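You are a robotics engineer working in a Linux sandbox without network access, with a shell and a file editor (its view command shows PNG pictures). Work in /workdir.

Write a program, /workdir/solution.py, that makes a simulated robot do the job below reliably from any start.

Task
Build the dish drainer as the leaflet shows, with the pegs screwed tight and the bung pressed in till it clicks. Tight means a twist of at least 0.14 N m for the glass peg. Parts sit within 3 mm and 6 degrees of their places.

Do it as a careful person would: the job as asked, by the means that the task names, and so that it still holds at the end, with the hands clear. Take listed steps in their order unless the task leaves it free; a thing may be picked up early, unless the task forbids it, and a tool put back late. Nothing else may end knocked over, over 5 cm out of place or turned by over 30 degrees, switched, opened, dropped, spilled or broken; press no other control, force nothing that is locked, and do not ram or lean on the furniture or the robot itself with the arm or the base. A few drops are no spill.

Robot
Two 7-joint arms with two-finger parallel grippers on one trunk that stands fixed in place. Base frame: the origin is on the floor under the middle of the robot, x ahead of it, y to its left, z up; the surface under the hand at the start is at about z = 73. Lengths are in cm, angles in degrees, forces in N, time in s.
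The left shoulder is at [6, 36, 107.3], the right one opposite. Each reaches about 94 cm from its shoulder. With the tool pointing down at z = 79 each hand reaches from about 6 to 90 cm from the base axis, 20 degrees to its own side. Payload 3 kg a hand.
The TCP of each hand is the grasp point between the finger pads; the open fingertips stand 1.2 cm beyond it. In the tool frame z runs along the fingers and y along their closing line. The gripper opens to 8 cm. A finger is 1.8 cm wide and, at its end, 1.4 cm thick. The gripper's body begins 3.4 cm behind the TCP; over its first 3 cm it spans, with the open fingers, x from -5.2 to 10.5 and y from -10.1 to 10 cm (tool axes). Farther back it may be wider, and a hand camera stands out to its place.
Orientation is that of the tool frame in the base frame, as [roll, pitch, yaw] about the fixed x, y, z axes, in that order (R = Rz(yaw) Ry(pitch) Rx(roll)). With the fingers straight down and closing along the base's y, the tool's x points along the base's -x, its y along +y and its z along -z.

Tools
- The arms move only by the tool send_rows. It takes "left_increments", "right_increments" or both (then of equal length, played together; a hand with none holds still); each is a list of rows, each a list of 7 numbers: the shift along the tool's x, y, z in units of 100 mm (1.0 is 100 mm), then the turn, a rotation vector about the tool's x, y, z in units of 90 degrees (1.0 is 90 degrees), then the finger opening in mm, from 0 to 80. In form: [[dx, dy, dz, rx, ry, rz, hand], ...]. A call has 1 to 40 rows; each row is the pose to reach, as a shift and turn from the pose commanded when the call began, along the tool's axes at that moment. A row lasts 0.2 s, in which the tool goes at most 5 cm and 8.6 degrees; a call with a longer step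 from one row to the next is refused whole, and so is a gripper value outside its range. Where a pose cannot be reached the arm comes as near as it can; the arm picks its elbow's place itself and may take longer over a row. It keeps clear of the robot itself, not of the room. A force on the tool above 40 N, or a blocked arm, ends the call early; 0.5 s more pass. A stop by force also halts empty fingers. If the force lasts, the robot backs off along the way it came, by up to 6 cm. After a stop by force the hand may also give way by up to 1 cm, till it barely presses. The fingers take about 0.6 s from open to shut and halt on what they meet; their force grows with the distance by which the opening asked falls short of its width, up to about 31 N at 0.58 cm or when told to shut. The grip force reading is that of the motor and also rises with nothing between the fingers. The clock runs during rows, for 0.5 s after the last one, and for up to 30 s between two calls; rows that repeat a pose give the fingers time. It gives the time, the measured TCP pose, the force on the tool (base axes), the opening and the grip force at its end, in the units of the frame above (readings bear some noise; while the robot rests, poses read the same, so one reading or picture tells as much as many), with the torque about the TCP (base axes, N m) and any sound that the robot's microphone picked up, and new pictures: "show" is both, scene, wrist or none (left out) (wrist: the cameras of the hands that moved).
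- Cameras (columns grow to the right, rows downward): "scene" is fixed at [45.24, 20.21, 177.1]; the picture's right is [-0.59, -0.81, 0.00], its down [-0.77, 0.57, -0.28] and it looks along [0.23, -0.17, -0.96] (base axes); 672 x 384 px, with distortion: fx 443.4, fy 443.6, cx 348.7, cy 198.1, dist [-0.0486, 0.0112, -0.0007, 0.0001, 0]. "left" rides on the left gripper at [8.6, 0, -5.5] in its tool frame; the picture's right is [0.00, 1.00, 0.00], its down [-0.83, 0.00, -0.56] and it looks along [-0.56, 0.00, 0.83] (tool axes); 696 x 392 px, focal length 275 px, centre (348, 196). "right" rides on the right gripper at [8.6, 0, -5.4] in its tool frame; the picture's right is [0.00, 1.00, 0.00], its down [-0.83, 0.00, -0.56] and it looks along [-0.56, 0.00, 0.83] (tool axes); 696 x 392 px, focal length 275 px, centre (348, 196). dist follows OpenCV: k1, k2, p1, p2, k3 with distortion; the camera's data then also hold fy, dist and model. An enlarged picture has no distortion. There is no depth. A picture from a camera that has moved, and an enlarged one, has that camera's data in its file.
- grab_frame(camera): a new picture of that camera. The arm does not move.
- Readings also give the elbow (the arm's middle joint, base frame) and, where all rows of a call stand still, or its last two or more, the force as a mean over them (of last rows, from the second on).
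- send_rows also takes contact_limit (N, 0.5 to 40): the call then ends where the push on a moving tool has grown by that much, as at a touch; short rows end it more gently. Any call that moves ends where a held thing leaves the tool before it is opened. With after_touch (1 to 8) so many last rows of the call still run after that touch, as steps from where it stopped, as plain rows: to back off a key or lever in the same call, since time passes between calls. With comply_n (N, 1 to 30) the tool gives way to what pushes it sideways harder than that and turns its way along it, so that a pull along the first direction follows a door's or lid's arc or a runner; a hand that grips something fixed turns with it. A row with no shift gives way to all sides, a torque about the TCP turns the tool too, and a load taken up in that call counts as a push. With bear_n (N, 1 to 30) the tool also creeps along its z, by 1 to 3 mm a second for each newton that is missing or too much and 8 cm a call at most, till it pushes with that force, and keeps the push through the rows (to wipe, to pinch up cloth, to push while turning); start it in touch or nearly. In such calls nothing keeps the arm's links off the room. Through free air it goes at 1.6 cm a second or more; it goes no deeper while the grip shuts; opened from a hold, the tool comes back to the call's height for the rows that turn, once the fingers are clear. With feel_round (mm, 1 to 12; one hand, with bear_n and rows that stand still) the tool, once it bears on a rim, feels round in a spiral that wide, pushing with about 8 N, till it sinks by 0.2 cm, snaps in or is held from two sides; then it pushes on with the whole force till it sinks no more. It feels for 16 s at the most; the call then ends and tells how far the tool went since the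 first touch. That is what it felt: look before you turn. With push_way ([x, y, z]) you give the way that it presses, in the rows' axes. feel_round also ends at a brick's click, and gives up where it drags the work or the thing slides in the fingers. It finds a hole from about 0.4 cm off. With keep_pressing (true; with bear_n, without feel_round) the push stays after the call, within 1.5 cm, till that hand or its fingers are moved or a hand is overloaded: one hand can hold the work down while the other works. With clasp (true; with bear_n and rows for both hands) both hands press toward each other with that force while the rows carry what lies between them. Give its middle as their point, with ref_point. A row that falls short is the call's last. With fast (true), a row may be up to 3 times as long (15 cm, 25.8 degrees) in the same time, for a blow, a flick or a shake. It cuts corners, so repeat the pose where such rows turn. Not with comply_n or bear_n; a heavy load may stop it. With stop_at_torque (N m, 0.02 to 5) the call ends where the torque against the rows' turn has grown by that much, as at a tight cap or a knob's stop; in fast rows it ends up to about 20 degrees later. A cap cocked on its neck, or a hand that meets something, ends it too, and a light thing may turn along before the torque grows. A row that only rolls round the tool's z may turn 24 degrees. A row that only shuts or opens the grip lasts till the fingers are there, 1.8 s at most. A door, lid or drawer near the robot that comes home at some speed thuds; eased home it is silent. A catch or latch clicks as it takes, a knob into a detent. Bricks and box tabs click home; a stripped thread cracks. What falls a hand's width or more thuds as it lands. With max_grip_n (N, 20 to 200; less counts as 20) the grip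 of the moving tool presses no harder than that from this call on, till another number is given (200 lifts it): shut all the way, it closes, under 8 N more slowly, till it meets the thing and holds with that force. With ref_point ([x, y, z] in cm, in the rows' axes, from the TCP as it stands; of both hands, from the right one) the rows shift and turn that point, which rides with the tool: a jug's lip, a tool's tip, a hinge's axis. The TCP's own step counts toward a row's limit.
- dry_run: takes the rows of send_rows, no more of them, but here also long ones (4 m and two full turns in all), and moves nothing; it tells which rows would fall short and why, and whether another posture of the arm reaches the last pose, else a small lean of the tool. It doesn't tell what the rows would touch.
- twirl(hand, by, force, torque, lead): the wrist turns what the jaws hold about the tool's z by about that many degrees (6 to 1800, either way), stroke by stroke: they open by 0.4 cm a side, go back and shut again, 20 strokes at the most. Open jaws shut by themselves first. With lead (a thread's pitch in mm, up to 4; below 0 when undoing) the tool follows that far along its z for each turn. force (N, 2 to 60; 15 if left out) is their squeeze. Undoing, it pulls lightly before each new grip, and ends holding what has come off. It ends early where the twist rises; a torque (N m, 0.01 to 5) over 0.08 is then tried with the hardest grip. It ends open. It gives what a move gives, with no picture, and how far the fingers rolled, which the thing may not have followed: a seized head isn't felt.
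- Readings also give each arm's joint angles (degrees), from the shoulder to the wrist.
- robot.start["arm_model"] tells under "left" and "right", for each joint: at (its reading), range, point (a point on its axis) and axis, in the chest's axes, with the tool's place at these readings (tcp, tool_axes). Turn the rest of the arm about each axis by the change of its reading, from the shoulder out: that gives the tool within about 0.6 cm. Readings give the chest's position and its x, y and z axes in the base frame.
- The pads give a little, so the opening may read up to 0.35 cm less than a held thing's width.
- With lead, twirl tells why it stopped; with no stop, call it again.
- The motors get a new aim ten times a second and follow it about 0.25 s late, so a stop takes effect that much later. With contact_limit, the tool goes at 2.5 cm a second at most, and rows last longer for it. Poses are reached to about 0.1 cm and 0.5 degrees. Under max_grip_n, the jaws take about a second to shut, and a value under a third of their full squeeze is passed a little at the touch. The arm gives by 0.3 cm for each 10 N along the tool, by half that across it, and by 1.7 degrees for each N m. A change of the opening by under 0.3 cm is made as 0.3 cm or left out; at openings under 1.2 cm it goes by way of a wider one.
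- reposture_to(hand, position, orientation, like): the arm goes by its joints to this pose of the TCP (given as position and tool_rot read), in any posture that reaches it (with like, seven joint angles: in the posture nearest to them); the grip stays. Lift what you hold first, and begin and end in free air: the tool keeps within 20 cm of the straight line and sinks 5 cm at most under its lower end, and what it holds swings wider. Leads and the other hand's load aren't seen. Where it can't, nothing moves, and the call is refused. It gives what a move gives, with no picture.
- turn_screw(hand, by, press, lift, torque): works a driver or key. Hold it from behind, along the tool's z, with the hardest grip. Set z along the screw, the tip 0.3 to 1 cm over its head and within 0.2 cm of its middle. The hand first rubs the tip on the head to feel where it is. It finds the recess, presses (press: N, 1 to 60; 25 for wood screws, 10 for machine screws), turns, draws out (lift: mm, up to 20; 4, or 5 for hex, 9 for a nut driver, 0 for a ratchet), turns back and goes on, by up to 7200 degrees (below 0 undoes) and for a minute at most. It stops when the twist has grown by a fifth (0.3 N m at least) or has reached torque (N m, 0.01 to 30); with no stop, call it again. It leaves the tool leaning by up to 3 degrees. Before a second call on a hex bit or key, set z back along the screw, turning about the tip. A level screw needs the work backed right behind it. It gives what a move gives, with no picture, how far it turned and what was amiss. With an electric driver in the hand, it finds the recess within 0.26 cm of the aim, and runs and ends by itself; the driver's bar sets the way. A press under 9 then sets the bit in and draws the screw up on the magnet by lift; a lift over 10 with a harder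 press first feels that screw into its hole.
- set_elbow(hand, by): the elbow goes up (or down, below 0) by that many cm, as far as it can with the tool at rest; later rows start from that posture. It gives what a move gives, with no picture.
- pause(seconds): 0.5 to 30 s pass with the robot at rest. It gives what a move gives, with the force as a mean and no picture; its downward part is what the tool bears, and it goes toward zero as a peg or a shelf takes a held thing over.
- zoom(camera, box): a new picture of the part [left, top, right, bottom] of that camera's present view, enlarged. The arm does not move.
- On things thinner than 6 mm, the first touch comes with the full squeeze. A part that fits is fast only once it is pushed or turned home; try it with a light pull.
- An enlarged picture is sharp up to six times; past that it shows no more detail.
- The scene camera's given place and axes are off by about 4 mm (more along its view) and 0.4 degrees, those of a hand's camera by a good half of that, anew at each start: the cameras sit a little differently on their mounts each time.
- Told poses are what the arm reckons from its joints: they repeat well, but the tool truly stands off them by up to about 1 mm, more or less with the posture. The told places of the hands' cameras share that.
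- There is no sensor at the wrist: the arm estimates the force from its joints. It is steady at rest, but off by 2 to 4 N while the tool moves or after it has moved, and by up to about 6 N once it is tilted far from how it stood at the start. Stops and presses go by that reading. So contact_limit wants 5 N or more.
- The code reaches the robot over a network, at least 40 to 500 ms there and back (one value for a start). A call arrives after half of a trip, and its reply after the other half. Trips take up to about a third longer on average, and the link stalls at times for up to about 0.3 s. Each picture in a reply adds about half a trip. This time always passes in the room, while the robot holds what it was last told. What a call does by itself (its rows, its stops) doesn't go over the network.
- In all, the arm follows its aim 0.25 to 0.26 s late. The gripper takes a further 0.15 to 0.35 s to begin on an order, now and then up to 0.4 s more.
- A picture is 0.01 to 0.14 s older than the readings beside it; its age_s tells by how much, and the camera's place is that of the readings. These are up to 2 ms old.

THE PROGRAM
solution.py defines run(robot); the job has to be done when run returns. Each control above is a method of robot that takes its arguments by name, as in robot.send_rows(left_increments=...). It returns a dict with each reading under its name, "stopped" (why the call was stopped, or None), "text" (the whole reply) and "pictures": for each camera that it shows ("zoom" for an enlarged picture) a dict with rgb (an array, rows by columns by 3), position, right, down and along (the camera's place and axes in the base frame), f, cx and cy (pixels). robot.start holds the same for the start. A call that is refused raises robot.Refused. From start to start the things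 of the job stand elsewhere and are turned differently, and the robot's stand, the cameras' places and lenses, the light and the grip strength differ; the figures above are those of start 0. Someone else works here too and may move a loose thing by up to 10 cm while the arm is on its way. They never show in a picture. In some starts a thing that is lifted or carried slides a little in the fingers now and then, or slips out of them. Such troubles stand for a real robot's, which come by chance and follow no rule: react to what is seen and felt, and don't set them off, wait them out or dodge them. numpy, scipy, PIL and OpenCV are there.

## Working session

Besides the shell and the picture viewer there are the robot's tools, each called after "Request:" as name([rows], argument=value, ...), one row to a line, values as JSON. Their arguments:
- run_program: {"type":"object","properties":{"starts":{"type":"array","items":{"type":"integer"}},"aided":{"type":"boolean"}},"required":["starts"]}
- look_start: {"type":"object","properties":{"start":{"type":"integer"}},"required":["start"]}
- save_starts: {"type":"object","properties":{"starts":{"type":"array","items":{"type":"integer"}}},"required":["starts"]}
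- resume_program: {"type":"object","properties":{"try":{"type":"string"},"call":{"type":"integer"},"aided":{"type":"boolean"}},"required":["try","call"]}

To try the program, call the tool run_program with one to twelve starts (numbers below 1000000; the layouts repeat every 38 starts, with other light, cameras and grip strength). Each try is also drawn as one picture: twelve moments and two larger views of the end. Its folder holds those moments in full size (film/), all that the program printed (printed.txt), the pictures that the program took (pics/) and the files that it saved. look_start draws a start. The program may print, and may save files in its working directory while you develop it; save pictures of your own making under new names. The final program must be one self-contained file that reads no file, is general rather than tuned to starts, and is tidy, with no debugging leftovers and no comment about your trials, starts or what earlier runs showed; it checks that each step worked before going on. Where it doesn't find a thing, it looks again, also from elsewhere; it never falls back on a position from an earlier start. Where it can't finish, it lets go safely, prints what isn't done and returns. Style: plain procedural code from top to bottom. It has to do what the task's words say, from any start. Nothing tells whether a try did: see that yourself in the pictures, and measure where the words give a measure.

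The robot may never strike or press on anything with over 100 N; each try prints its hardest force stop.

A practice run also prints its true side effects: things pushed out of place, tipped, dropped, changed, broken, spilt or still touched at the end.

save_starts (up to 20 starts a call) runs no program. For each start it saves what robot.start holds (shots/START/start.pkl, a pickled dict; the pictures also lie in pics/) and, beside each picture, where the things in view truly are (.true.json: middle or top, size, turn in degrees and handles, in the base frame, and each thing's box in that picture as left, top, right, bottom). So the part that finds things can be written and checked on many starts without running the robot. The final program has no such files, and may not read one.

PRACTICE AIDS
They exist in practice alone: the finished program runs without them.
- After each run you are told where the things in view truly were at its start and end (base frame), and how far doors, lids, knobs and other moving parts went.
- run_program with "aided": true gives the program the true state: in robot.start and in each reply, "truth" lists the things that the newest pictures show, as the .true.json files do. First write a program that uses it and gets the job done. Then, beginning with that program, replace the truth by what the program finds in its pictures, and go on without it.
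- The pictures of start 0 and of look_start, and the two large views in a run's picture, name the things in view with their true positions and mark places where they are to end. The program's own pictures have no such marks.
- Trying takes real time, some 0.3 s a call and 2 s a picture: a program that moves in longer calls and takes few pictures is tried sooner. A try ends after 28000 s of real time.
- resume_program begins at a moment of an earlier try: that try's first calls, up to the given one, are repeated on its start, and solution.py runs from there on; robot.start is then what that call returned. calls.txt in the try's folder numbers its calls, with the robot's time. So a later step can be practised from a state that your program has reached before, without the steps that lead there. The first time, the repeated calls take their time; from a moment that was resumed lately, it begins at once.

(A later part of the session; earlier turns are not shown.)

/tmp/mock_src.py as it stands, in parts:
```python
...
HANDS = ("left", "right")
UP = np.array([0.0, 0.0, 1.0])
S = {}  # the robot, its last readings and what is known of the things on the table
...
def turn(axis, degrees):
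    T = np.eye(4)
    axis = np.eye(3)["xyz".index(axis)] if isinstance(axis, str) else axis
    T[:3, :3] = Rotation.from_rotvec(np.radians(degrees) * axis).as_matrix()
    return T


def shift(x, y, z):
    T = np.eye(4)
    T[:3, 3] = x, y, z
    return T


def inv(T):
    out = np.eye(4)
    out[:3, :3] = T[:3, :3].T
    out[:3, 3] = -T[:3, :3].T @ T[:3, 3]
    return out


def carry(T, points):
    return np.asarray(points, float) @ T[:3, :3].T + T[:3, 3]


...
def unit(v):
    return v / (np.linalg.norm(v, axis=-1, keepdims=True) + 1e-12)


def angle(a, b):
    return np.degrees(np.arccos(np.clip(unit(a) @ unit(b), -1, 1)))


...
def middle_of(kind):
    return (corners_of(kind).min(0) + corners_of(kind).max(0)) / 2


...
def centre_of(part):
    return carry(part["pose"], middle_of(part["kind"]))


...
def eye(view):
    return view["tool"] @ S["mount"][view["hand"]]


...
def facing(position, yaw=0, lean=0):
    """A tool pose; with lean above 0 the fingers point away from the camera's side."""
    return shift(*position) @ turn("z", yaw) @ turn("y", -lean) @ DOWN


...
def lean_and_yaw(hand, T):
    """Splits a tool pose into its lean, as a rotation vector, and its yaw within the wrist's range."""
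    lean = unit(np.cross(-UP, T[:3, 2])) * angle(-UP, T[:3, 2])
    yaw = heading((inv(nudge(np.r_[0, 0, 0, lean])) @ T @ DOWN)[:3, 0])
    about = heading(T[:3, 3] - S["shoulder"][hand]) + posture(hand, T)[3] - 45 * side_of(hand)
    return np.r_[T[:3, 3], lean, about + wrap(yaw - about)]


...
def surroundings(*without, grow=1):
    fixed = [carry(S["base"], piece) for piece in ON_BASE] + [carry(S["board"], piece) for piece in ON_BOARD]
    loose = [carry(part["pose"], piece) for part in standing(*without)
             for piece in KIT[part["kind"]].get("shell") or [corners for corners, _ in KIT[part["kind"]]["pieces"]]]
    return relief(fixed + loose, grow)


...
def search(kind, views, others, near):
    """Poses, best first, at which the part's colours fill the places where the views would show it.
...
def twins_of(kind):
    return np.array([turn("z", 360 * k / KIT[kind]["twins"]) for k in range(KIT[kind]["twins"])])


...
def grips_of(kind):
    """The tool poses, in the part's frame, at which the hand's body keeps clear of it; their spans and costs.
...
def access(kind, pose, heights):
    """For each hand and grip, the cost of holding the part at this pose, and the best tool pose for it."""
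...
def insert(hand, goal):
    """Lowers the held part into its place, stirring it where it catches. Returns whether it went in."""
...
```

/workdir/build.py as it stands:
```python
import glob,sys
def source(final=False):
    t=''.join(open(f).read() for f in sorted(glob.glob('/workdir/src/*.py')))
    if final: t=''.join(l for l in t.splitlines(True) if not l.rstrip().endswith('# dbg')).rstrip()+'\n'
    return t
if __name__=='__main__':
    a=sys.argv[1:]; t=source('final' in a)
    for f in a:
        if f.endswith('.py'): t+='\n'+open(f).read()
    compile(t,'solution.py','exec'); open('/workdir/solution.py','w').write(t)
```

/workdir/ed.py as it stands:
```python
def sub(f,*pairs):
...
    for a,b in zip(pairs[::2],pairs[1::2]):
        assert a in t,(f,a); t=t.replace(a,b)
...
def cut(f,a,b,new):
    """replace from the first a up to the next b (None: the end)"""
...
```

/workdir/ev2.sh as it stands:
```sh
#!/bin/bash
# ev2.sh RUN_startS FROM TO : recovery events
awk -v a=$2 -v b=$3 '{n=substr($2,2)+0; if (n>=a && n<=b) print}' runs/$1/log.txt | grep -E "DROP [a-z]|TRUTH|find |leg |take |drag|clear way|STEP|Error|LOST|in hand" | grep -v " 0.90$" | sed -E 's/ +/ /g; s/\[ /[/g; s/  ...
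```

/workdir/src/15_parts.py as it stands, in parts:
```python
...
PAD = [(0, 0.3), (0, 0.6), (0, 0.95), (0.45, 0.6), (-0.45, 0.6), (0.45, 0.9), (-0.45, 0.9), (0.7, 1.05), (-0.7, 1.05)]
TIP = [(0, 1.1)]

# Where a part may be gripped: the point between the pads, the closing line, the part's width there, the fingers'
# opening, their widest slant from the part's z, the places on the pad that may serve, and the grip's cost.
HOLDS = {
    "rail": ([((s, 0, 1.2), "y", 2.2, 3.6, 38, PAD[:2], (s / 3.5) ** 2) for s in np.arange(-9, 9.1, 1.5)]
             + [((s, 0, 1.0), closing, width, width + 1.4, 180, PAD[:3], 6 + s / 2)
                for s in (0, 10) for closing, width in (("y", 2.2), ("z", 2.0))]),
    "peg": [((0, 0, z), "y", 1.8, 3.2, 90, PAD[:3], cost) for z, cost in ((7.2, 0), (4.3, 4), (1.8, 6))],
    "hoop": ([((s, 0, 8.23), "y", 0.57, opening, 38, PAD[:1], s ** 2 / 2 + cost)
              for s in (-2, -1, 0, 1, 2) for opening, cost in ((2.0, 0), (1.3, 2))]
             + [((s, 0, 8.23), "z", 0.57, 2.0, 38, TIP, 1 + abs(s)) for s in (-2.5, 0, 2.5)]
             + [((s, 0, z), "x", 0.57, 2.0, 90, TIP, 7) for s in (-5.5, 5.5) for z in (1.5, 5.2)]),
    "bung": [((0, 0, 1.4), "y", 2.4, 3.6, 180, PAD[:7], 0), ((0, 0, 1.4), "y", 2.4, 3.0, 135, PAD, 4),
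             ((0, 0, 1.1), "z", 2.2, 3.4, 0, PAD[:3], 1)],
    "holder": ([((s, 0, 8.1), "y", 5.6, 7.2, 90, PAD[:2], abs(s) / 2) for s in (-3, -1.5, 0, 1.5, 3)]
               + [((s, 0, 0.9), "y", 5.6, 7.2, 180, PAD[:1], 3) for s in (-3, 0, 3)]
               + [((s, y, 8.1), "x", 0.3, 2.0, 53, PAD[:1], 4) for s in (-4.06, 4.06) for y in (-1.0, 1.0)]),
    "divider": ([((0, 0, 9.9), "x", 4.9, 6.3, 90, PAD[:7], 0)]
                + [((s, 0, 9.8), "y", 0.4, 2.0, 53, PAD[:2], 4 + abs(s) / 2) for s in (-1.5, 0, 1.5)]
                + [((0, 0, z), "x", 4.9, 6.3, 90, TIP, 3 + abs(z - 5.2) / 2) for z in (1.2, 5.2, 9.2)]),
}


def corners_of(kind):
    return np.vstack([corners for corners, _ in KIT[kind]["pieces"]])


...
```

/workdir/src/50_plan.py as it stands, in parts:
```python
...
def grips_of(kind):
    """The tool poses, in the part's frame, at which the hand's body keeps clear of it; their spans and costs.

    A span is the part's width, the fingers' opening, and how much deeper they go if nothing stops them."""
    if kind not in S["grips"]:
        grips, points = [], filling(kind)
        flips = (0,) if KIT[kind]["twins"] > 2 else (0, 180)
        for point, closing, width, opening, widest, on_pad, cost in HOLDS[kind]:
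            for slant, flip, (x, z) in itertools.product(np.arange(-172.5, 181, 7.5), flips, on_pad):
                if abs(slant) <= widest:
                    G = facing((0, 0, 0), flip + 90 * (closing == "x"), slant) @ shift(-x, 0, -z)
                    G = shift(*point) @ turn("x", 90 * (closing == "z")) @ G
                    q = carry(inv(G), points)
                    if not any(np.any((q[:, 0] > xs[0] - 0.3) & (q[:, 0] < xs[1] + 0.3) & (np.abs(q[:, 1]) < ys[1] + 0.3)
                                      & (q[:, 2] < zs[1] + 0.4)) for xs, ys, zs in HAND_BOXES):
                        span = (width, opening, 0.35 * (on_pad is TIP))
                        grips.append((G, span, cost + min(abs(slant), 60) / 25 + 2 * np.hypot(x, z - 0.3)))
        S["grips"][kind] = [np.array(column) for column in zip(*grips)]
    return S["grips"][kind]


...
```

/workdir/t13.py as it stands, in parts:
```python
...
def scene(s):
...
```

```bash
cd /workdir; for s in 6 7 9 11 14 15 16 18; do echo "=== $s"; grep -E "DROP [a-z]|TRUTH|STEP .* False|drag|find (hoop|divider|peg)" runs/018_start$s/log.txt | awk '/DROP/{p=1} p' | sed -E 's/ +/ /g; s/\[ /[/g' | cut -d' ' -f2- | awk '/DROP/{n=0; print; next} /TRUTH/{n++; if(n<=2) print; next} /find/{ if (n<2 && $4!="0.90") print; next} /drag/{d++; if (d<=2) print; next} {}' | cut -c1-120; done
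```

```text
=== 6
#119 DROP peg at 43.0 [53.25 -16.89 83.61]
#127 find peg 1.58 [42.52 -23.17 73.91] [-0.55 0.84 -0. ] yaw 33.1
#127 TRUTH peg [([42.5, -23.0, 73.9], 33.0, 90)]
#132 find peg 1.66 [42.61 -23.17 73.67] [-0.55 0.84 0.01] yaw 91.6
#132 TRUTH peg [([42.5, -23.0, 73.9], 33.0, 90)]
#230 DROP hoop at 15.0 [72.58 29.33 93.1 ]
#238 find hoop 0.98 [72.73 31.19 79.14] [-0.03 -0.31 0.95] yaw -157.3
#238 TRUTH hoop [([72.7, 31.3, 79.1], -65.0, 18)]
#244 find hoop 1.34 [72.7 31.24 79.18] [-0.04 -0.3 0.95] yaw 22.4
#244 TRUTH hoop [([72.7, 31.3, 79.1], -65.0, 18)]
#259 drag hoop 0.6651834722736228 left [0. 3. 0.]
#293 DROP hoop at 23.8 [66.65 9.85 89. ]
#301 find hoop 1.00 [68.67 10.46 76.63] [0.1 -0.95 0.29] yaw 7.0
#301 TRUTH hoop [([69.5, 34.9, 75.6], -77.0, 72), ([68.6, 10.5, 76.5], -76.0, 71)]
#308 find hoop 1.13 [68.64 10.42 76.62] [0.11 -0.94 0.32] yaw 7.3
#308 TRUTH hoop [([69.5, 34.9, 75.6], -77.0, 72), ([68.6, 10.5, 76.5], -76.0, 71)]
#308 drag hoop inf left [3. 0. 0.]
#337 l 9 [64.68 6.84 97.97] y-0 t0 e [5.29 -19.54 10.76] [0.3 0.3 -0.3] F [-1.5 0.3 0.2] T [0.11 -0.23 -0.08] w 7.4 q [4
#337 DROP divider at 22.4 [62.59 14.71 98.02]
#345 TRUTH divider [([66.8, 15.2, 76.5], -108.0, 73)]
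#351 TRUTH divider [([66.8, 15.2, 76.5], -108.0, 73)]
=== 7
#169 DROP peg at 30.8 [62.82 -10.6 87.56]
#177 find peg 1.44 [63.38 -13.04 78.3 ] [-0. 0. 1.] yaw 160.3
#177 TRUTH peg []
#184 find peg 1.83 [63.42 -13.09 78.3 ] [-0. 0. 1.] yaw 166.8
#184 TRUTH peg []
#239 l 8 [69.49 13.64 92.93] y0 t1 e [-5.12 -21.02 7.01] [0.3 0.4 0.1] F [0.9 -0.6 0.2] T [0.1 0.18 -0.05] w 3.07 q [16 
#239 DROP hoop at 17.3 [71.45 22.05 92.92]
#247 find hoop 0.91 [72.54 25.57 76.33] [-0.3 0.79 0.53] yaw -159.2
#247 TRUTH hoop [([72.4, 25.5, 76.5], -69.0, 58)]
#254 find hoop 1.01 [72.49 25.52 76.46] [-0.3 0.8 0.52] yaw -159.3
#254 TRUTH hoop [([72.4, 25.5, 76.5], -69.0, 58)]
#278 l 10 [66.25 4.28 93.04] y-0 t0 e [-8.37 -27.27 7.1 ] [0.6 0.3 -0.4] F [1.8 0.4 -1. ] T [0.01 0.16 0.03] w 3.08 q [1
#278 DROP hoop at 27.0 [68.75 12.01 92.93]
#286 find hoop 1.24 [68.24 5.9 76.83] [-0.03 -1. -0.01] yaw -1.8
#286 TRUTH hoop [([72.4, 25.5, 76.5], -69.0, 58), ([68.1, 6.0, 76.9], -2.0, 90)]
#293 find hoop 1.64 [68.24 5.88 76.82] [-0.03 -1. -0.01] yaw -2.0
#293 TRUTH hoop [([72.4, 25.5, 76.5], -69.0, 58), ([68.1, 6.0, 76.9], -2.0, 90)]
#293 drag hoop inf left [0. 3. 0.]
#294 drag hoop inf left [0. 3. 0.]
#320 l 8 [64. 9.11 98.13] y-0 t0 e [4.69 -17.18 10.96] [-0. -0.3 -0.4] F [0.8 0. -0.6] T [-0.08 0.19 -0.08] w 7.38 q [20
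#320 DROP divider at 17.3 [61.72 17.75 97.99]
#328 find divider 1.08 [61.99 33.03 79.2 ] [0. 0. 1.] yaw 91.5
#328 TRUTH divider [([61.8, 30.6, 76.4], -78.0, 90)]
#334 find divider 0.92 [61.42 27.71 80.43] [-0.06 -0.22 0.97] yaw -91.7
#334 TRUTH divider [([61.8, 30.6, 76.4], -78.0, 90)]
=== 9
#118 DROP peg at 34.9 [70.33 6.7 87.61]
#126 find peg 0.97 [66.88 8.98 81.74] [0. -0. 1.] yaw 179.8
#126 TRUTH peg []
#132 TRUTH peg []
#235 drag peg inf left [0. 3. 0.]
#237 drag peg inf left [0. 3. 0.]
#244 DROP hoop at 22.4 [77.55 17.38 93.12]
#252 find hoop 1.58 [73.61 9.96 76.51] [-0.83 -0.54 -0.13] yaw -58.8
#252 TRUTH hoop [([73.6, 10.0, 76.5], -35.0, 96)]
#258 find hoop 1.52 [73.61 9.99 76.54] [-0.83 -0.54 -0.12] yaw -58.9
#258 TRUTH hoop [([73.6, 10.0, 76.5], -35.0, 96)]
#390 DROP hoop at 26.4 [74.11 15.39 89.02]
#399 TRUTH hoop [([75.0, 12.9, 76.5], -85.0, 70), ([51.6, 8.7, 78.3], -93.0, 0)]
#405 TRUTH hoop [([75.0, 12.9, 76.5], -85.0, 70), ([51.6, 8.7, 78.3], -93.0, 0)]
=== 11
#109 DROP peg at 36.2 [69.21 1.11 87.48]
#117 find peg 1.35 [71.26 2.07 75.53] [0.94 -0.34 0. ] yaw 70.1
#117 TRUTH peg [([71.4, 2.1, 75.5], 71.0, 90)]
#124 find peg 1.39 [71.28 2.15 75.4 ] [0.94 -0.33 -0.01] yaw 101.2
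#124 TRUTH peg [([71.4, 2.1, 75.5], 71.0, 90)]
#251 l 8 [74.45 13.58 92.93] y0 t0 e [-5.04 -21.15 6.88] [0.2 -0. 0.3] F [-0.8 0. 0.8] T [-0.11 -0.11 0. ] w 3.04 q [26 
#251 DROP hoop at 16.3 [76.46 22.04 92.99]
#259 find hoop 1.31 [75.56 23.74 78.98] [-0. -0. 1.] yaw -116.5
#259 TRUTH hoop [([75.5, 23.7, 79.3], -26.0, 3)]
#265 find hoop 1.51 [75.52 23.66 79.24] [-0.04 -0.04 1. ] yaw -116.4
#265 TRUTH hoop [([75.5, 23.7, 79.3], -26.0, 3)]
#289 DROP hoop at 12.3 [77.21 23.69 93.03]
#298 find hoop 1.10 [77.27 24.42 79.27] [0.09 0.11 0.99] yaw 48.1
#298 TRUTH hoop [([75.3, 23.6, 79.3], -19.0, 6), ([77.2, 24.4, 79.4], -42.0, 8)]
#305 find hoop 1.21 [77.23 24.4 79.37] [0.09 0.11 0.99] yaw -131.8
#305 TRUTH hoop [([75.3, 23.6, 79.3], -19.0, 6), ([77.2, 24.4, 79.4], -42.0, 8)]
#305 drag hoop 2.09637395268428 left [-2.6 1.5 0. ]
#317 drag hoop inf left [3. 0. 0.]
#517 l 12 [66.27 15.95 97.94] y-57 t1 e [3.38 -10.88 10.89] [-3.1 -3.1 -57.4] F [-2.3 -0.3 0.2] T [0.02 -0.11 -0.02] w 7
#517 DROP divider at 18.6 [65.39 18.63 98.01]
#525 find divider 1.36 [89.27 11.09 74.09] [-0.02 1. 0. ] yaw -179.1
#525 TRUTH divider [([66.1, 23.9, 78.1], 136.0, 67)]
#532 find divider 1.06 [86.89 19.38 79.16] [0. 0. 1.] yaw 91.1
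#532 TRUTH divider [([66.1, 23.9, 78.1], 136.0, 67)]
=== 14
#158 DROP peg at 45.5 [71.27 3.66 87.64]
#167 find peg 1.46 [73.22 -2.19 78.63] [0.01 0.01 1. ] yaw 107.1
#167 TRUTH peg []
#174 find peg 1.77 [72.95 -2.22 78.78] [0. -0. 1.] yaw 152.9
#174 TRUTH peg []
#228 l 10 [73.96 1.92 92.99] y-0 t8 e [-10.54 -24.61 7.1 ] [0.1 -0.2 -0.4] F [-1.8 0.8 1.5] T [0.01 -0.2 -0.07] w 3.08 q
#228 DROP hoop at 27.6 [75.78 6.04 92.97]
#236 find hoop 1.11 [76.17 3.19 76.56] [0.07 -0.95 0.29] yaw 5.0
#236 TRUTH hoop [([76.2, 3.1, 76.5], -78.0, 71)]
#242 find hoop 1.45 [76.21 3.13 76.47] [0.08 -0.95 0.32] yaw 5.5
#242 TRUTH hoop [([76.2, 3.1, 76.5], -78.0, 71)]
#242 drag hoop inf left [3. 0. 0.]
#243 drag hoop inf left [3. 0. 0.]
#282 l 19 [72.77 4.56 97.52] y-87 t2 e [3.4 -16.74 10.61] [-25.8 -23.7 -84.4] F [-0.3 -0.7 -1.1] T [0.06 0.04 -0.07] w 7
#282 DROP divider at 27.8 [72.34 6.81 97.45]
#290 TRUTH divider [([74.9, 4.4, 74.8], 169.0, 90)]
#297 TRUTH divider [([74.9, 4.4, 74.8], 169.0, 90)]
=== 15
#120 DROP peg at 29.7 [58.9 -14.82 83.67]
#128 find peg 1.56 [57.88 -15.15 73.92] [-0.33 0.95 -0. ] yaw 19.1
#128 TRUTH peg [([57.9, -15.1, 73.9], 19.0, 90)]
#134 find peg 1.56 [57.88 -15.09 73.92] [-0.32 0.95 0. ] yaw 18.6
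#134 TRUTH peg [([57.9, -15.1, 73.9], 19.0, 90)]
#236 l 9 [74.24 -2.7 93.27] y-1 t7 e [-10.19 -24.28 7.22] [-1. 0.7 -1. ] F [-0.9 -0.3 0.6] T [-0.1 -0.07 -0.14] w 3.04 q
#236 DROP hoop at 21.5 [77.62 5.36 93.12]
#245 TRUTH hoop [([91.5, 17.6, 75.8], -8.0, 129)]
#251 find hoop 1.20 [91.81 17.79 75.53] [0.77 -0.09 -0.63] yaw 83.1
#251 TRUTH hoop [([91.5, 17.6, 75.8], -8.0, 129)]
#280 DROP hoop at 30.7 [75.2 0.47 89.16]
#288 TRUTH hoop [([91.5, 17.6, 75.8], -8.0, 129), ([76.7, 1.2, 76.5], -79.0, 70)]
#295 find hoop 1.03 [76.61 1.22 76.62] [0.13 -0.95 0.29] yaw 7.7
#295 TRUTH hoop [([91.5, 17.6, 75.8], -8.0, 129), ([76.7, 1.2, 76.5], -79.0, 70)]
#304 drag hoop inf left [3. 0. 0.]
#305 drag hoop inf left [3. 0. 0.]
#344 DROP divider at 36.7 [74.84 -9.44 97.96]
#352 TRUTH divider [([71.8, -9.2, 78.7], -104.0, 115)]
#358 TRUTH divider [([71.8, -9.2, 78.7], -104.0, 115)]
=== 16
#123 DROP peg at 43.1 [61.36 -22.16 87.51]
#131 find peg 1.26 [61.16 -23.51 78.35] [-0. 0. 1.] yaw -142.8
#131 TRUTH peg []
#138 find peg 1.19 [61.13 -23.58 78.35] [-0. -0. 1.] yaw -176.7
#138 TRUTH peg []
#223 DROP hoop at 25.3 [66.93 0.48 93.16]
#231 find hoop 0.93 [69.29 0.81 76.46] [0.25 -0.89 0.38] yaw 16.0
#231 TRUTH hoop [([69.3, 0.9, 76.4], -74.0, 69)]
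#238 find hoop 1.02 [69.31 0.81 76.49] [0.26 -0.89 0.38] yaw 16.1
#238 TRUTH hoop [([69.3, 0.9, 76.4], -74.0, 69)]
#238 drag hoop inf left [3. 0. 0.]
#239 drag hoop inf left [3. 0. 0.]
#264 r 11 [68.27 -13.8 97.88] y-0 t1 e [8.92 -30.07 10.7 ] [0.5 0.1 0.2] F [0.1 -0.5 2.2] T [-0.01 0.01 0.14] w 7.38 q [
#264 DROP divider at 31.6 [65.74 -5.19 97.95]
#272 find divider 1.16 [82.25 -4.96 74.38] [0.95 0.01 -0.31] yaw 92.0
#272 TRUTH divider [([79.4, -5.1, 75.1], -91.0, 74)]
#278 TRUTH divider [([79.4, -5.1, 75.1], -91.0, 74)]
=== 18
#97 DROP peg at 28.9 [72.17 -22.14 87.53]
#105 find peg 1.64 [72.58 -26.7 78.3 ] [-0. 0. 1.] yaw 38.8
#105 TRUTH peg []
#113 find peg 1.92 [72.69 -26.66 78.11] [0. -0. 1.] yaw -178.3
#113 TRUTH peg []
#195 l 11 [66.23 -6.16 93.18] y-1 t0 e [-8.25 -30.8 7.19] [0. 0.1 -0.7] F [0.9 0.3 -1.7] T [0.06 0.26 0.06] w 3.05 q [32
#195 DROP hoop at 27.1 [68.39 1.54 93.03]
#204 find hoop 1.39 [68.7 -2.01 76.52] [-0.03 -0.95 0.31] yaw -1.0
#204 TRUTH hoop [([68.6, -1.9, 76.5], -82.0, 72)]
#211 find hoop 1.39 [68.69 -1.99 76.53] [-0.03 -0.95 0.31] yaw -1.0
#211 TRUTH hoop [([68.6, -1.9, 76.5], -82.0, 72)]
#211 drag hoop inf left [0. 3. 0.]
#213 drag hoop inf left [0. 3. 0.]
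#241 r 9 [65.14 -5.32 97.94] y-1 t1 e [5.65 -21.55 10.93] [0.4 -1.4 -0.3] F [-1.2 1.6 -2.1] T [-0.3 0.12 0.08] w 7.4 q [
#241 DROP divider at 23.4 [62.91 3.36 98. ]
#249 TRUTH divider [([66.1, 2.1, 74.8], -164.0, 90)]
#255 TRUTH divider [([66.1, 2.1, 74.8], -164.0, 90)]
```

```bash
cd /workdir; cat ed.py t41.py; cat > /tmp/p1.py <<'EOF'
import re, sys
sys.path.insert(0, '/workdir')
from ed import sub, cut
cut('src/15_parts.py', '# Where a part may be gripped', '\n\ndef corners_of', '''# Where a part may be gripped: the point between the pads, the closing line, the part's width there, the fingers'
# opening, their widest slant about the closing line, the places on the pad that may serve, and the grip's cost.
X, Y, Z = turn("z", 90), np.eye(4), turn("x", 90)  # closing lines, as the turns that bring the part's y onto them
HOLDS = {
    "rail": ([((s, 0, 1.2), Y, 2.2, 3.6, 38, PAD[:2], (s / 3.5) ** 2) for s in np.arange(-9, 9.1, 1.5)]
             + [((s, 0, 1.0), closing, width, width + 1.4, 180, PAD[:3], 6 + s / 2)
                for s in (0, 10) for closing, width in ((Y, 2.2), (Z, 2.0))]),
    "peg": [((0, 0, z), Y, 1.8, 3.2, 90, PAD[:3], cost) for z, cost in ((7.2, 0), (4.3, 4), (1.8, 6))],
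    "hoop": ([((s, 0, 8.23), Y, 0.57, opening, 38, PAD[:1], s ** 2 / 2 + cost)
              for s in (-2, -1, 0, 1, 2) for opening, cost in ((2.0, 0), (1.3, 2))]
             + [((s, 0, 8.23), turn("x", roll), 0.57, 1.6, 30, TIP, 3 + abs(s))
                for s in (-3, -1.5, 0, 1.5, 3) for roll in range(0, 136, 15)]
             + [((s * 4.91, 0, 7.64), turn("y", -45 * s) @ X, 0.57, 1.6, 135, TIP, 7) for s in (-1, 1)]
             + [((s * 5.5, 0, z), X, 0.57, 1.6, 135, TIP, 8) for s in (-1, 1) for z in (1.2, 3.3, 5.4)]),
    "bung": [((0, 0, 1.4), Y, 2.4, 3.6, 180, PAD[:7], 0), ((0, 0, 1.4), Y, 2.4, 3.0, 135, PAD, 4),
             ((0, 0, 1.1), Z, 2.2, 3.4, 0, PAD[:3], 1)],
    "holder": ([((s, 0, 8.1), Y, 5.6, 7.2, 90, PAD[:2], abs(s) / 2) for s in (-3, -1.5, 0, 1.5, 3)]
               + [((s, 0, 0.9), Y, 5.6, 7.2, 180, PAD[:1], 3) for s in (-3, 0, 3)]
               + [((s, y, 8.1), X, 0.3, 2.0, 53, PAD[:1], 4) for s in (-4.06, 4.06) for y in (-1.0, 1.0)]),
    "divider": ([((0, 0, 9.9), X, 4.9, 6.3, 90, PAD[:7], 0)]
                + [((s, 0, 9.8), Y, 0.4, 2.0, 53, PAD[:2], 4 + abs(s) / 2) for s in (-1.5, 0, 1.5)]
                + [((0, 0, z), X, 4.9, 6.3, 90, TIP, 3 + abs(z - 5.2) / 2) for z in (1.2, 5.2, 9.2)]),
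}
''')
sub('src/50_plan.py', '''                    G = facing((0, 0, 0), flip + 90 * (closing == "x"), slant) @ shift(-x, 0, -z)
                    G = shift(*point) @ turn("x", 90 * (closing == "z")) @ G
''', '''                    G = shift(*point) @ closing @ facing((0, 0, 0), flip, slant) @ shift(-x, 0, -z)
''')
EOF
python3 /tmp/p1.py; sed -n 1,30p t17.py; sed -n 118,130p src/15_parts.py
```

```text
def sub(f,*pairs):
    t=open('/workdir/src/'+f.replace('.py','')+'.py').read()
    for a,b in zip(pairs[::2],pairs[1::2]):
        assert a in t,(f,a); t=t.replace(a,b)
    open('/workdir/src/'+f.replace('.py','')+'.py','w').write(t)
def cut(f,a,b,new):
    """replace from the first a up to the next b (None: the end)"""
    t=open('/workdir/src/'+f.replace('.py','')+'.py').read(); i=t.index(a); j=len(t) if b is None else t.index(b,i+1)
    open('/workdir/src/'+f.replace('.py','')+'.py','w').write(t[:i]+new+t[j:])
from t13 import *
scene(19)
cp=pickle.load(open('runs/016_start19/cp_s10.pkl','rb'))
for k in ('parts','base','board'): S[k]=cp[k]
p=[p for p in S['parts'] if p['kind']=='bung'][0]
goal=S['base']@steps()[11][1]
for k in range(5):
    t0=time.time(); leg=route(p,goal,surroundings(p))
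    print(leg['hand'],leg['cost'],leg['span'],lean_and_yaw(leg['hand'],leg['take']),lean_and_yaw(leg['hand'],leg['leave']),time.time()-t0)
    if leg['last']: break
    p['pose']=levelled('bung',leg['leave']@inv(leg['grip'])); print(p['pose'][:3,2])
from t10 import *
def views(run,s,cp='ready'):
    """tag -> view, for a run made with the dev build"""
    r=R(); r.start=pickle.load(open(f'shots/{s}/start.pkl','rb')); wake(r)
    S.update(pickle.load(open(f'runs/{run}_start{s}/cp_{cp}.pkl','rb'))); S['logfile']='-'; S.setdefault('board',S['base'])
    f=sorted(glob.glob(f'runs/{run}_start{s}/pics/*zoom.png')); L=[l.split() for l in open(f'runs/{run}_start{s}/log.txt') if ' pic ' in l]
    D={int(l[4][1:]):(l[3],x,float(l[-1])) for l,x in zip(L,f)}
    return lambda n: make_view(D[n][0],geo.load(D[n][1]),D[n][2])
if __name__=='__main__':
    ims=[]
    for run,s,n in (('009',0,87),('010',7,355)):
        v=views(run,s)(n); im=np.clip(v['rgb']*1.2,0,255).astype(np.uint8)[170:392,270:430,::-1]; k=4
        im=cv2.resize(im,None,fx=k,fy=k,interpolation=cv2.INTER_CUBIC)
        T=v['tool']@inv(facing((0,0,7.5)))
        for r,z in ((.9,0),(.9,7.22),(.93,8.28),(.79,8.6)):
            for p in project(v,carry(T,circle(r,z,40))): cv2.circle(im,tuple(np.round((p-(270,170)+.5)*k-.5).astype(int)),1,(255,0,255),-1)
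        ims.append(im)
    cv2.imwrite('v/a.png',np.hstack(ims))
    return [carry(part["pose"], corners) for corners, _ in KIT[part["kind"]]["pieces"]]


def centre_of(part):
    return carry(part["pose"], middle_of(part["kind"]))


def resting(kind, rest, x, y, level):
    """The pose of a part that lies turned by `rest` on that level, with its middle over (x, y)."""
    T = rest @ shift(*-middle_of(kind))
    return shift(x, y, level - carry(T, corners_of(kind))[:, 2].min()) @ TTraceback (most recent call last):
  File "/tmp/p1.py", line 4, in <module>
    cut('src/15_parts.py', '# Where a part may be gripped', '\n\ndef corners_of', '''# Where a part may be gripped: the point between the pads, the closing line, the part's width there, the fingers'
    ~~~^^^^^^^^^^^^^^^^^^^^^^^^^^^^^^^^^^^^^^^^^^^^^^^^^^^^^^^^^^^^^^^^^^^^^^^^^^^^^^^^^^^^^^^^^^^^^^^^^^^^^^^^^^^^^^^^^^^^^^^^^^^^^^^^^^^^^^^^^^^^^^^^^^^^^^^^^^^^^^^^^^^^^^^^^^^^^^^^^^^^^^^^^^^^^^^
    # opening, their widest slant about the closing line, the places on the pad that may serve, and the grip's cost.
    ^^^^^^^^^^^^^^^^^^^^^^^^^^^^^^^^^^^^^^^^^^^^^^^^^^^^^^^^^^^^^^^^^^^^^^^^^^^^^^^^^^^^^^^^^^^^^^^^^^^^^^^^^^^^^^^^
    ...<20 lines>...
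    }
    ^
    ''')
    ^^^^
  File "/workdir/ed.py", line 8, in cut
    t=open('/workdir/src/'+f.replace('.py','')+'.py').read(); i=t.index(a); j=len(t) if b is None else t.index(b,i+1)
      ~~~~^^^^^^^^^^^^^^^^^^^^^^^^^^^^^^^^^^^^^^^^^^^
FileNotFoundError: [Errno 2] No such file or directory: '/workdir/src/src/15_parts.py'
```

```bash
cd /workdir; cp -r src /tmp/src_before_rescue; sed -i "s#'src/#'#g" /tmp/p1.py; python3 /tmp/p1.py; cat t13.py | head -30; cat > t51.py <<'EOF'
# fallen hoops of run 018: is there a grip, and a way to the hanging place?
from t13 import *
import glob, re
def cases(run='018'):
    for d in sorted(glob.glob(f'runs/{run}_start*'), key=lambda d:int(d.split('start')[1])):
        L=open(d+'/log.txt').read().split('\n'); s=int(d.split('start')[1]); cp=None; kind=None; last=None
        for l in L:
            m=re.search(r'#\d+ DROP (\w+) at',l)
            if m or ' STEP ' in l or ' leg ' in l or ' drag ' in l:
                if last: yield last
                last=None
                if m or cp: cp=None
            if m: kind=m[1]
            m=re.search(r'CHECKPOINT (d\d+)',l)
            if m: cp=m[1]
            m=re.search(r'find (\w+) ([\d.]+) \[(.*?)\] \[(.*?)\] yaw (\S+)',l)
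            if m and cp and m[1]==kind:
                c=np.array(m[3].split(),float); z=unit(np.array(m[4].split(),float)); y=np.radians(float(m[5]))
                x=np.array([np.cos(y),np.sin(y),0.]); x[2]=-(x@z)/z[2] if abs(z[2])>0.1 else 0; x=unit(x-z*(x@z))
                T=np.eye(4); T[:3,:3]=np.c_[x,np.cross(z,x),z]; T[:3,3]=c
                last=(s,d,cp,kind,T@shift(*-middle_of(kind)))
def load(s,d,cp,kind,T):
    scene(s); c=pickle.load(open(f'{d}/cp_{cp}.pkl','rb'))
    for k in ('parts','base','board'): S[k]=c[k]
    p=[p for p in S['parts'] if p['kind']==kind and p['pose'] is None][-1]; p['pose']=T
    return p
if __name__=='__main__':
  for case in cases():
    if case[3]!='hoop': continue
    p=load(*case); t0=time.time()
    cost,tools=access('hoop',p['pose'],surroundings(p)); G,sp,gc=grips_of('hoop'); tot=cost+gc
    h,g=np.unravel_index(np.argmin(tot),tot.shape)
    print(case[0],case[2],carry(inv(S['base']),centre_of(p)),'tilt %.0f'%angle(p['pose'][:3,2],UP),'n',np.isfinite(tot).sum(),'best %.1f'%tot[h,g],HANDS[h],carry(G[g],(0,0,1)),lean_and_yaw(HANDS[h],tools[h,g])[3:],'%.1fs'%(time.time()-t0))
  print(len(G))
EOF
python3 build.py >/dev/null; python3 t51.py
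```

```text
from t10 import *
def scene(s):
    r=R(); r.start=pickle.load(open(f'shots/{s}/start.pkl','rb')); wake(r); S['logfile']='-'
    tr=truth(s); pg=[t['centre'] for t in tr if 'peg' in t['name']]; B=np.array([min(c[0] for c in pg)+10.5,pg[0][1]+33.5,74]); S['board']=S['base']=shift(*B)
    P=[('peg',shift(*B+(-10.5+5.8*k,-33.5,0))) for k in range(4)]+[('hoop',shift(*B+(8,21.6+3.2*k,.4))) for k in range(5)]+[('divider',shift(*B+(-7.3,22.8,0))@turn('z',90))]
    for t in tr:
        for k in ('rail','bung','holder'):
            if k in t['name']:
                tilt=t['tilt'] if t['tilt']>80 else 0
                rest=turn('z',t['yaw']+(90 if k=='holder' else 0))@turn('x' if k=='rail' else 'y',180 if tilt>150 else 90 if tilt else 0)
                P.append((k,shift(*t['centre'])@rest@shift(*-middle_of(k))))
    S['parts']=[{'kind':k,'pose':T} for k,T in P]
def goals():
    B=S['base']
    return [('rail',B@shift(x,3.5,1.6)@turn('z',90)) for x in (5.5,-5.5)]+[('peg',B@shift(x,y,3.6)) for x in (5.5,-5.5) for y in STUD_Y]+[('hoop',B@shift(0,3.5+y,2.1)) for y in HOOP_HOLES]+[('bung',B@shift(*DRAIN[:2],.8)),('holder',B@shift(*FRAME,.8)),('divider',B@shift(*FRAME,1.1)@turn('z',90))]
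def desc(T): return 'y%.0f/%.0f'%(heading(-T[:3,0]),angle(-UP,T[:3,2]))
if __name__=='__main__':
  for s in map(int,sys.argv[1:]):
    scene(s); t0=time.time(); out=[]
    for kind,goal in goals():
        ps=[p for p in S['parts'] if p['kind']==kind and not p.get('done')]
        if not ps: continue
        p=min(ps,key=lambda p:(p['pose'][1,3]*(-1 if kind=='rail' else 1)+p['pose'][0,3]*.01)); o=kind[:3]+':'
        for k in range(5):
            leg=route(p,goal,surroundings(p))
            if leg is None:
                o+='NONE'
                if kind=='rail':
                    leg=route(p,goal,surroundings(*[q for q in S['parts'] if q['kind']=='peg'],p)); o+='(ok w/o pegs)' if leg else ''
                break
0 d184 [ 5.54 15.12  4.52] tilt 4 n 46 best 7.8 left [-3.    0.    8.33] [ 1.72  3.43 -0.    8.04] 0.4s
1 d211 [ 6.2  27.77  5.01] tilt 14 n 12 best 9.3 left [-3.01 -0.03  8.33] [-2.83 -1.72  0.   23.76] 0.4s
2 d292 [2.64 7.1  2.51] tilt 68 n 0 best inf left [-2.43  0.    7.67] [33.54 64.57 -0.   48.93] 0.3s
5 d228 [ 5.92 16.36  2.1 ] tilt 91 n 0 best inf left [-2.43  0.    7.67] [-75.92 -49.17   0.   213.28] 0.4s
6 d232 [ 5.8  28.2   5.14] tilt 18 n 24 best 9.0 left [-3.01 -0.03  8.33] [ 0.81 -1.34  0.   22.43] 0.4s
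6 d295 [1.98 7.3  2.55] tilt 71 n 0 best inf left [-2.43  0.    7.67] [51.56 53.23 -0.   35.77] 0.4s
7 d241 [ 6.23 21.62  2.41] tilt 59 n 0 best inf left [-2.43  0.    7.67] [-30.18 -58.11   0.   222.42] 0.3s
7 d280 [1.87 1.99 2.8 ] tilt 91 n 0 best inf left [-2.43  0.    7.67] [73.38 52.89 -0.   36.13] 0.4s
9 d246 [1.16 1.72 2.49] tilt 97 n 57 best 7.3 left [-1.53 -0.09  8.21] [ -4.36   6.19   0.   -60.97] 0.4s
9 d392 [2.68 4.49 2.42] tilt 69 n 0 best inf left [-2.43  0.    7.67] [55.85 45.46 -0.   27.58] 0.3s
11 d253 [ 4.18 19.87  5.26] tilt 3 n 201 best 1.1 left [-1.    0.    7.53] [ 2.29 -2.29  0.   63.57] 0.4s
11 d291 [ 5.85 20.71  5.36] tilt 8 n 2 best 9.8 left [-3.01 -0.03  8.33] [ 9.37 11.09 -0.   46.19] 0.4s
14 d230 [2.19 4.69 2.48] tilt 71 n 0 best inf left [-2.43  0.    7.67] [53.25 51.52 -0.   34.15] 0.4s
15 d238 [17.12 23.9   1.76] tilt 129 n 0 best inf left [-2.43  0.    7.67] [ -69.56   98.26    0.   -209.14] 0.3s
15 d282 [2.4  7.42 2.5 ] tilt 68 n 0 best inf left [-2.43  0.    7.67] [49.21 52.18 -0.   33.61] 0.3s
16 d225 [2.39 7.03 2.43] tilt 68 n 0 best inf left [-2.43  0.    7.67] [40.83 60.25 -0.   41.5 ] 0.3s
18 d197 [2.37 4.49 2.53] tilt 72 n 0 best inf left [-2.43  0.    7.67] [58.95 45.06 -0.   28.15] 0.4s
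1478
```

```bash
cd /workdir; cat > /tmp/p2.py <<'EOF'
import sys
sys.path.insert(0, '/workdir')
from ed import sub, cut
sub('50_plan', '''"""The tool poses, in the part's frame, at which the hand's body keeps clear of it; their spans and costs.
''', '''"""The tool poses, in the part's frame, at which the hand's body keeps clear of it; their spans, costs and points.
''',
'''grips.append((G, span, cost + min(abs(slant), 60) / 25 + 2 * np.hypot(x, z - 0.3)))''',
'''grips.append((G, span, cost + min(abs(slant), 60) / 25 + 2 * np.hypot(x, z - 0.3), point))''',
'''def access(kind, pose, heights):
    """For each hand and grip, the cost of holding the part at this pose, and the best tool pose for it."""
    grips, spans, _ = grips_of(kind)
    tools = (pose @ twins_of(kind))[None] @ grips[:, None]
''', '''def access(kind, pose, heights, skew=0):
    """For each hand and grip, the cost of holding the part at this pose, and the best tool pose for it.

    With a skew the fingers come turned about the vertical, and turn the part as they shut."""
    grips, spans, _, points = grips_of(kind)
    poses = pose @ twins_of(kind)
    tools = turn("z", skew) @ poses[None] @ grips[:, None]
    pivots = np.einsum("tij,gj->gti", poses[:, :3, :3], points) + poses[:, :3, 3]
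    tools[..., :3, 3] += pivots - carry(turn("z", skew), pivots)
''',
'''    grips, spans, grip_costs = grips_of(kind)
    skews = sorted(range(-40, 41, 10), key=abs) if kind == "bung" else (0,)  # so small a part can be taken askew
    for skew in skews:
        pose = shift(*centre_of(part)) @ turn("z", skew) @ shift(*-centre_of(part)) @ part["pose"]
        places = [pose] + ([] if goal is None else [goal])
        options = [access(kind, pose, heights) for pose in places]
        if np.isfinite(options[0][0]).any():
            break
    else:
        return None
    if goal is not None:  # a peg is turned by the wrist, a hoop is set in by its bar
        unfit = {"peg": np.abs(grips[:, 2, 2]) < 0.999,
                 "hoop": (np.abs(grips[:, 1, 1]) < 0.999) & (goal[2, 2] > 0.7)}.get(kind, False)
        options[1] = (options[1][0] + np.where(unfit, np.inf, grip_costs), options[1][1])
''', '''    grips, spans, grip_costs, _ = grips_of(kind)
    most = {"bung": 40, "hoop": 20}.get(kind, 0)
    for skew in sorted(range(-most, most + 1, 10), key=abs):
        places, options = [part["pose"]], [access(kind, part["pose"], heights, skew)]
        if np.isfinite(options[0][0]).any():
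            break
    else:
        return None
    if goal is not None:  # a peg is turned by the wrist, a hoop is set in with its bar deep between the pads
        unfit = {"peg": np.abs(grips[:, 2, 2]) < 0.999,
                 "hoop": (spans[:, 2] > 0) & (goal[2, 2] > 0.999)}.get(kind, False)
        cost, tools = access(kind, goal, heights)
        places.append(goal)
        options.append((cost + np.where(unfit, np.inf, grip_costs), tools))
''',
'''    if skew and goal is not None:
        legs[0, 1] = np.inf
''', '''    if skew and goal is not None and goal[2, 2] > 0.999:
        legs[0, 1] = np.inf
''')
EOF
python3 /tmp/p2.py; python3 - <<'EOF'
t=open('/workdir/t51.py').read()
t=t.replace("    cost,tools=access('hoop',p['pose'],surroundings(p)); G,sp,gc=grips_of('hoop'); tot=cost+gc\n","""    if len(sys.argv)>1: S['parts']=[q for q in S['parts'] if q is p or q['kind']!='hoop' or q['fitted']]
    for skew in (0,10,-10,20,-20,30,-30):
        cost,tools=access('hoop',p['pose'],surroundings(p),skew); G,sp,gc,_=grips_of('hoop'); tot=cost+gc
        if np.isfinite(tot).any(): break
""").replace("'n',np.isfinite","'fitted',sum(q['fitted'] and q['kind']=='hoop' for q in S['parts']),'skew',skew,'n',np.isfinite")
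open('/workdir/t51.py','w').write(t)
EOF
python3 build.py >/dev/null; python3 t51.py | sed -E 's/ +/ /g'; python3 t51.py 1 | sed -E 's/ +/ /g' | grep -E "^(5|7 d241|15 d238|6 d295)"
```

```text
0 d184 [ 5.54 15.12 4.52] tilt 4 fitted 0 skew 0 n 46 best 7.8 left [-3. 0. 8.33] [ 1.72 3.43 -0. 8.04] 0.3s
1 d211 [ 6.2 27.77 5.01] tilt 14 fitted 1 skew 0 n 12 best 9.3 left [-3.01 -0.03 8.33] [-2.83 -1.72 0. 23.76] 0.2s
2 d292 [2.64 7.1 2.51] tilt 68 fitted 3 skew -30 n 0 best inf left [-2.43 0. 7.67] [61.33 39.15 -0. 18.93] 0.5s
5 d228 [ 5.92 16.36 2.1 ] tilt 91 fitted 1 skew -20 n 2 best 14.3 left [-5.5 -0.09 1.15] [ 26.76 -12.24 0. -114.57] 0.5s
6 d232 [ 5.8 28.2 5.14] tilt 18 fitted 1 skew 0 n 24 best 9.0 left [-3.01 -0.03 8.33] [ 0.81 -1.34 0. 22.43] 0.4s
6 d295 [1.98 7.3 2.55] tilt 71 fitted 3 skew -30 n 0 best inf left [-2.43 0. 7.67] [71.27 20.32 -0. 5.77] 0.7s
7 d241 [ 6.23 21.62 2.41] tilt 59 fitted 0 skew -30 n 0 best inf left [-2.43 0. 7.67] [-55.2 -35.23 0. 192.42] 0.5s
7 d280 [1.87 1.99 2.8 ] tilt 91 fitted 1 skew -30 n 0 best inf left [-2.43 0. 7.67] [89.99 9.11 -0. 6.13] 0.5s
9 d246 [1.16 1.72 2.49] tilt 97 fitted 0 skew 0 n 57 best 7.3 left [-1.53 -0.09 8.21] [ -4.36 6.19 0. -60.97] 0.2s
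9 d392 [2.68 4.49 2.42] tilt 69 fitted 2 skew -30 n 0 best inf left [-2.43 0. 7.67] [71.1 11.44 -0. -2.42] 0.7s
11 d253 [ 4.18 19.87 5.26] tilt 3 fitted 0 skew 0 n 201 best 1.1 left [-1. 0. 7.53] [ 2.29 -2.29 0. 63.57] 0.4s
11 d291 [ 5.85 20.71 5.36] tilt 8 fitted 1 skew 0 n 2 best 9.8 left [-3.01 -0.03 8.33] [ 9.37 11.09 -0. 46.19] 0.3s
14 d230 [2.19 4.69 2.48] tilt 71 fitted 2 skew -30 n 0 best inf left [-2.43 0. 7.67] [71.87 17.99 -0. 4.15] 0.5s
15 d238 [17.12 23.9 1.76] tilt 129 fitted 2 skew -30 n 0 best inf left [-2.43 0. 7.67] [ -11.11 119.87 0. -239.14] 0.3s
15 d282 [2.4 7.42 2.5 ] tilt 68 fitted 3 skew -30 n 0 best inf left [-2.43 0. 7.67] [68.71 20.59 -0. 3.61] 0.5s
16 d225 [2.39 7.03 2.43] tilt 68 fitted 3 skew -30 n 0 best inf left [-2.43 0. 7.67] [65.48 31.76 -0. 11.5 ] 0.6s
18 d197 [2.37 4.49 2.53] tilt 72 fitted 1 skew -30 n 0 best inf left [-2.43 0. 7.67] [73.58 9.54 -0. -1.85] 0.6s
1478
5 d228 [ 5.92 16.36 2.1 ] tilt 91 fitted 1 skew 0 n 6 best 10.3 left [ 3.03 -0.09 8.26] [-13.95 16.35 0. -6.64] 0.3s
6 d295 [1.98 7.3 2.55] tilt 71 fitted 3 skew -30 n 0 best inf left [-2.43 0. 7.67] [71.27 20.32 -0. 5.77] 0.6s
7 d241 [ 6.23 21.62 2.41] tilt 59 fitted 0 skew 0 n 196 best 5.4 left [-0. -0.07 8.3 ] [-12.87 -4.62 0. 20.73] 0.3s
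15 d238 [17.12 23.9 1.76] tilt 129 fitted 2 skew -30 n 0 best inf left [-2.43 0. 7.67] [ -11.11 119.87 0. -239.14] 0.3s
```

```bash
cd /workdir; for f in runs/0{09,10,11,12,13,14,15,16}_start*/log.txt; do grep -B3 " LOST " $f | grep -E "LOST| [lr] [0-9]+ \[" | sed -E 's/ +/ /g; s/\[ /[/g; s/ e \[.*\] w / w /; s/ q \[[^]]*\]//' | cut -c1-150 | tail -4 | sed "s#^#$(echo $f | cut -d/ -f2) #"; done | cut -c1-170
```

```text
010_start7 323.8 #153 r 6 [67.49 -23.5 75.76] tilt0 w 3.65 {'contact_limit': 8} 
010_start7 324.8 #154 r 1 [67.49 -23.51 75.76] tilt0 w 2.18 
010_start7 326.2 #155 r 4 [67.5 -23.51 78.75] tilt0 w 0.0 stopped in row 4 (right hand): the held thing left the tool; the commanded pose is now the measured one
010_start7 326.2 #155 LOST rail stopped in row 4 (right hand): the held thing left the tool; the commanded pose is now the measured one
013_start4 787.5 #230 l 7 [74.36 28.24 83.1 ] y0 t0 w 1.96 contact=8 
013_start4 788.9 #231 l 1 [74.35 28.24 83.1 ] y0 t0 w 0.46 
013_start4 790.6 #232 l 4 [74.35 28.23 86.08] y0 t0 w 0.0 stopped in row 4 (left hand): the held thing left the tool; the commanded pose is now the measured one
013_start4 790.6 #232 LOST hoop stopped in row 4 (left hand): the held thing left the tool; the commanded pose is now the measured one
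014_start13 342.6 #227 l 1 [66.39 7.32 85.52] y-1 t0 w 0.46 
014_start13 343.9 #228 l 4 [66.41 7.28 88.33] y-0 t0 w 0.0 stopped in row 4 (left hand): the held thing left the tool; the commanded pose is now the measured one
014_start13 344.8 #229 l 2 [66.39 7.29 88.2 ] y-0 t0 w 0.0 
014_start13 344.8 #229 LOST hoop None
014_start7 284.2 #189 l 2 [66.59 7.13 85.03] y0 t0 w 0.48 
014_start7 285.4 #190 l 4 [66.52 7.2 87.81] y0 t0 w 0.0 stopped in row 4 (left hand): the held thing left the tool; the commanded pose is now the measured one
014_start7 286.4 #191 l 2 [66.52 7.19 87.61] y0 t0 w 0.0 
014_start7 286.4 #191 LOST hoop None
016_start11 121.2 #59 l 4 [51.61 3.58 77.51] y-89 t0 w 2.16 
016_start11 122.3 #60 l 0 [51.58 3.57 77.49] y-90 t0 w 2.16 set_elbow left hand out of reach, approached as far as the arm can: row 1
016_start11 123.7 #61 l 11 [59.41 4.67 81.64] y-90 t0 w 0.0 stopped in row 4 (left hand): the held thing left the tool; the commanded pose is now the measured one
016_start11 123.7 #61 LOST rail stopped in row 4 (left hand): the held thing left the tool; the commanded pose is now the measured one
016_start19 188.5 #84 r 1 [77.47 -30.05 81.37] y1 t0 w 1.77 
016_start19 190.1 #85 r 4 [77.53 -30.04 84.45] y1 t0 w 1.77 
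016_start19 191.8 #86 r 16 [74.33 -23.95 84.91] y8 t0 w 0.0 stopped in row 4 (right hand): the held thing left the tool; the commanded pose is now the measured on
016_start19 191.8 #86 LOST peg stopped in row 4 (right hand): the held thing left the tool; the commanded pose is now the measured one
016_start7 148.7 #77 r 1 [38.49 11.58 74.76] y60 t0 w 2.18 
016_start7 150.1 #78 r 4 [38.51 11.56 77.8 ] y60 t0 w 2.18 
016_start7 151.9 #79 r 9 [54.04 8.63 81.71] y81 t0 w 0.0 stopped in row 7 (right hand): the held thing left the tool; the commanded pose is now the measured one
016_start7 151.9 #79 LOST rail stopped in row 7 (right hand): the held thing left the tool; the commanded pose is now the measured one
```

```bash
cd /workdir; ./ev2.sh 018_start1 225 330 | tail -32 | cut -c1-140; grep -E " pic " runs/018_start1/log.txt | awk '{n=substr($2,2)+0; if (n>=275 && n<=330) printf "%s(%s) ", $2,$1}'; ls runs/018_start1/cp_*
```

```text
#225 take hoop left q0.96 [-0.02 0.06 -0.02 0.53 0.07 0.04] [79.47 20.17 74.5]
#231 in hand hoop q0.96 [0 0.01 0 1.02 -0.31 -0.1]
#240 STEP 7 hoop True
#240 leg hoop left 18.3 True [81.52 23.3 83.02 0 7.5 0 -0.03] [73.35 1.87 84.72 0 7.5 0 0.01]
#242 take hoop left q0.99 [-0.07 -0.06 0 -0.59 0.04 -0.02] [79.55 23.36 74.49]
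#248 in hand hoop q0.97 [-0.03 0 0.03 0.26 0.13 -0.04]
#255 STEP 8 hoop True
#255 drag hoop 0.5231780195006261 left [0 3. 0]
#266 find hoop 1.38 [76.18 29.25 75.54] [-0.21 0.93 0.31] yaw -167.4
#266 TRUTH hoop [([76.2,29.2,75.6],-78.0,72)]
#266 leg hoop left 4.2 True [79.49 26.48 83.02 0 0 0 0.18] [71.35 5.06 84.71 0 0 0 0.03]
#268 take hoop left q0.92 [-0.01 0.02 -0.01 -0.05 0 -0.19] [79.5 26.46 74.48]
#274 in hand hoop q0.96 [0.01 0 0 0.08 -0.54 -0.06]
#281 STEP 9 hoop True
#281 leg holder left 4.8 True [63.94 34.83 82.37 0 0 0 33.96] [46.48 -1.49 81.37 0 0 0 -89.99]
#283 take holder left q0.62 [0.16 -0.01 0.02 0.12 -0.68 0.17] [64.08 34.91 73.99]
#289 in hand holder q0.87 [0.05 0.02 -0.04 -0.19 -0.09 -0.2]
#293 leg hoop left 13.6 True [75.7 32.67 77.79 13.95 18.59 0 15.03] [46.76 -1.49 83.28 0 15. 0 0.01]
#295 take hoop left q0.86 [0.02 0 -0.02 -0.13 -0.3 -0.27] [77.05 25.28 74.22]
#301 in hand hoop q0.95 [-0.04 0.01 0.01 0.18 0.96 0]
#313 TRUTH hoop [([46.6,-2.6,78.5],-90.0,17)]
#320 TRUTH hoop [([46.6,-0.9,78.4],-90.0,10)]
#327 TRUTH hoop [([46.6,-1.5,78.3],-90.0,0)]
#281(537.0) #283(540.3) #289(552.7) #295(563.0) #301(575.2) #309(589.7) #311(591.6) #313(594.0) #315(601.3) #317(602.9) #320(606.2) #322(613.0) #324(614.7) #327(618.0) #329(625.5) runs/018_start1/cp_d144.pkl
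runs/018_start1/cp_d211.pkl
runs/018_start1/cp_ready.pkl
runs/018_start1/cp_s0.pkl
runs/018_start1/cp_s1.pkl
runs/018_start1/cp_s10.pkl
runs/018_start1/cp_s12.pkl
runs/018_start1/cp_s2.pkl
runs/018_start1/cp_s3.pkl
runs/018_start1/cp_s4.pkl
runs/018_start1/cp_s5.pkl
runs/018_start1/cp_s6.pkl
runs/018_start1/cp_s7.pkl
runs/018_start1/cp_s8.pkl
runs/018_start1/cp_s9.pkl
```

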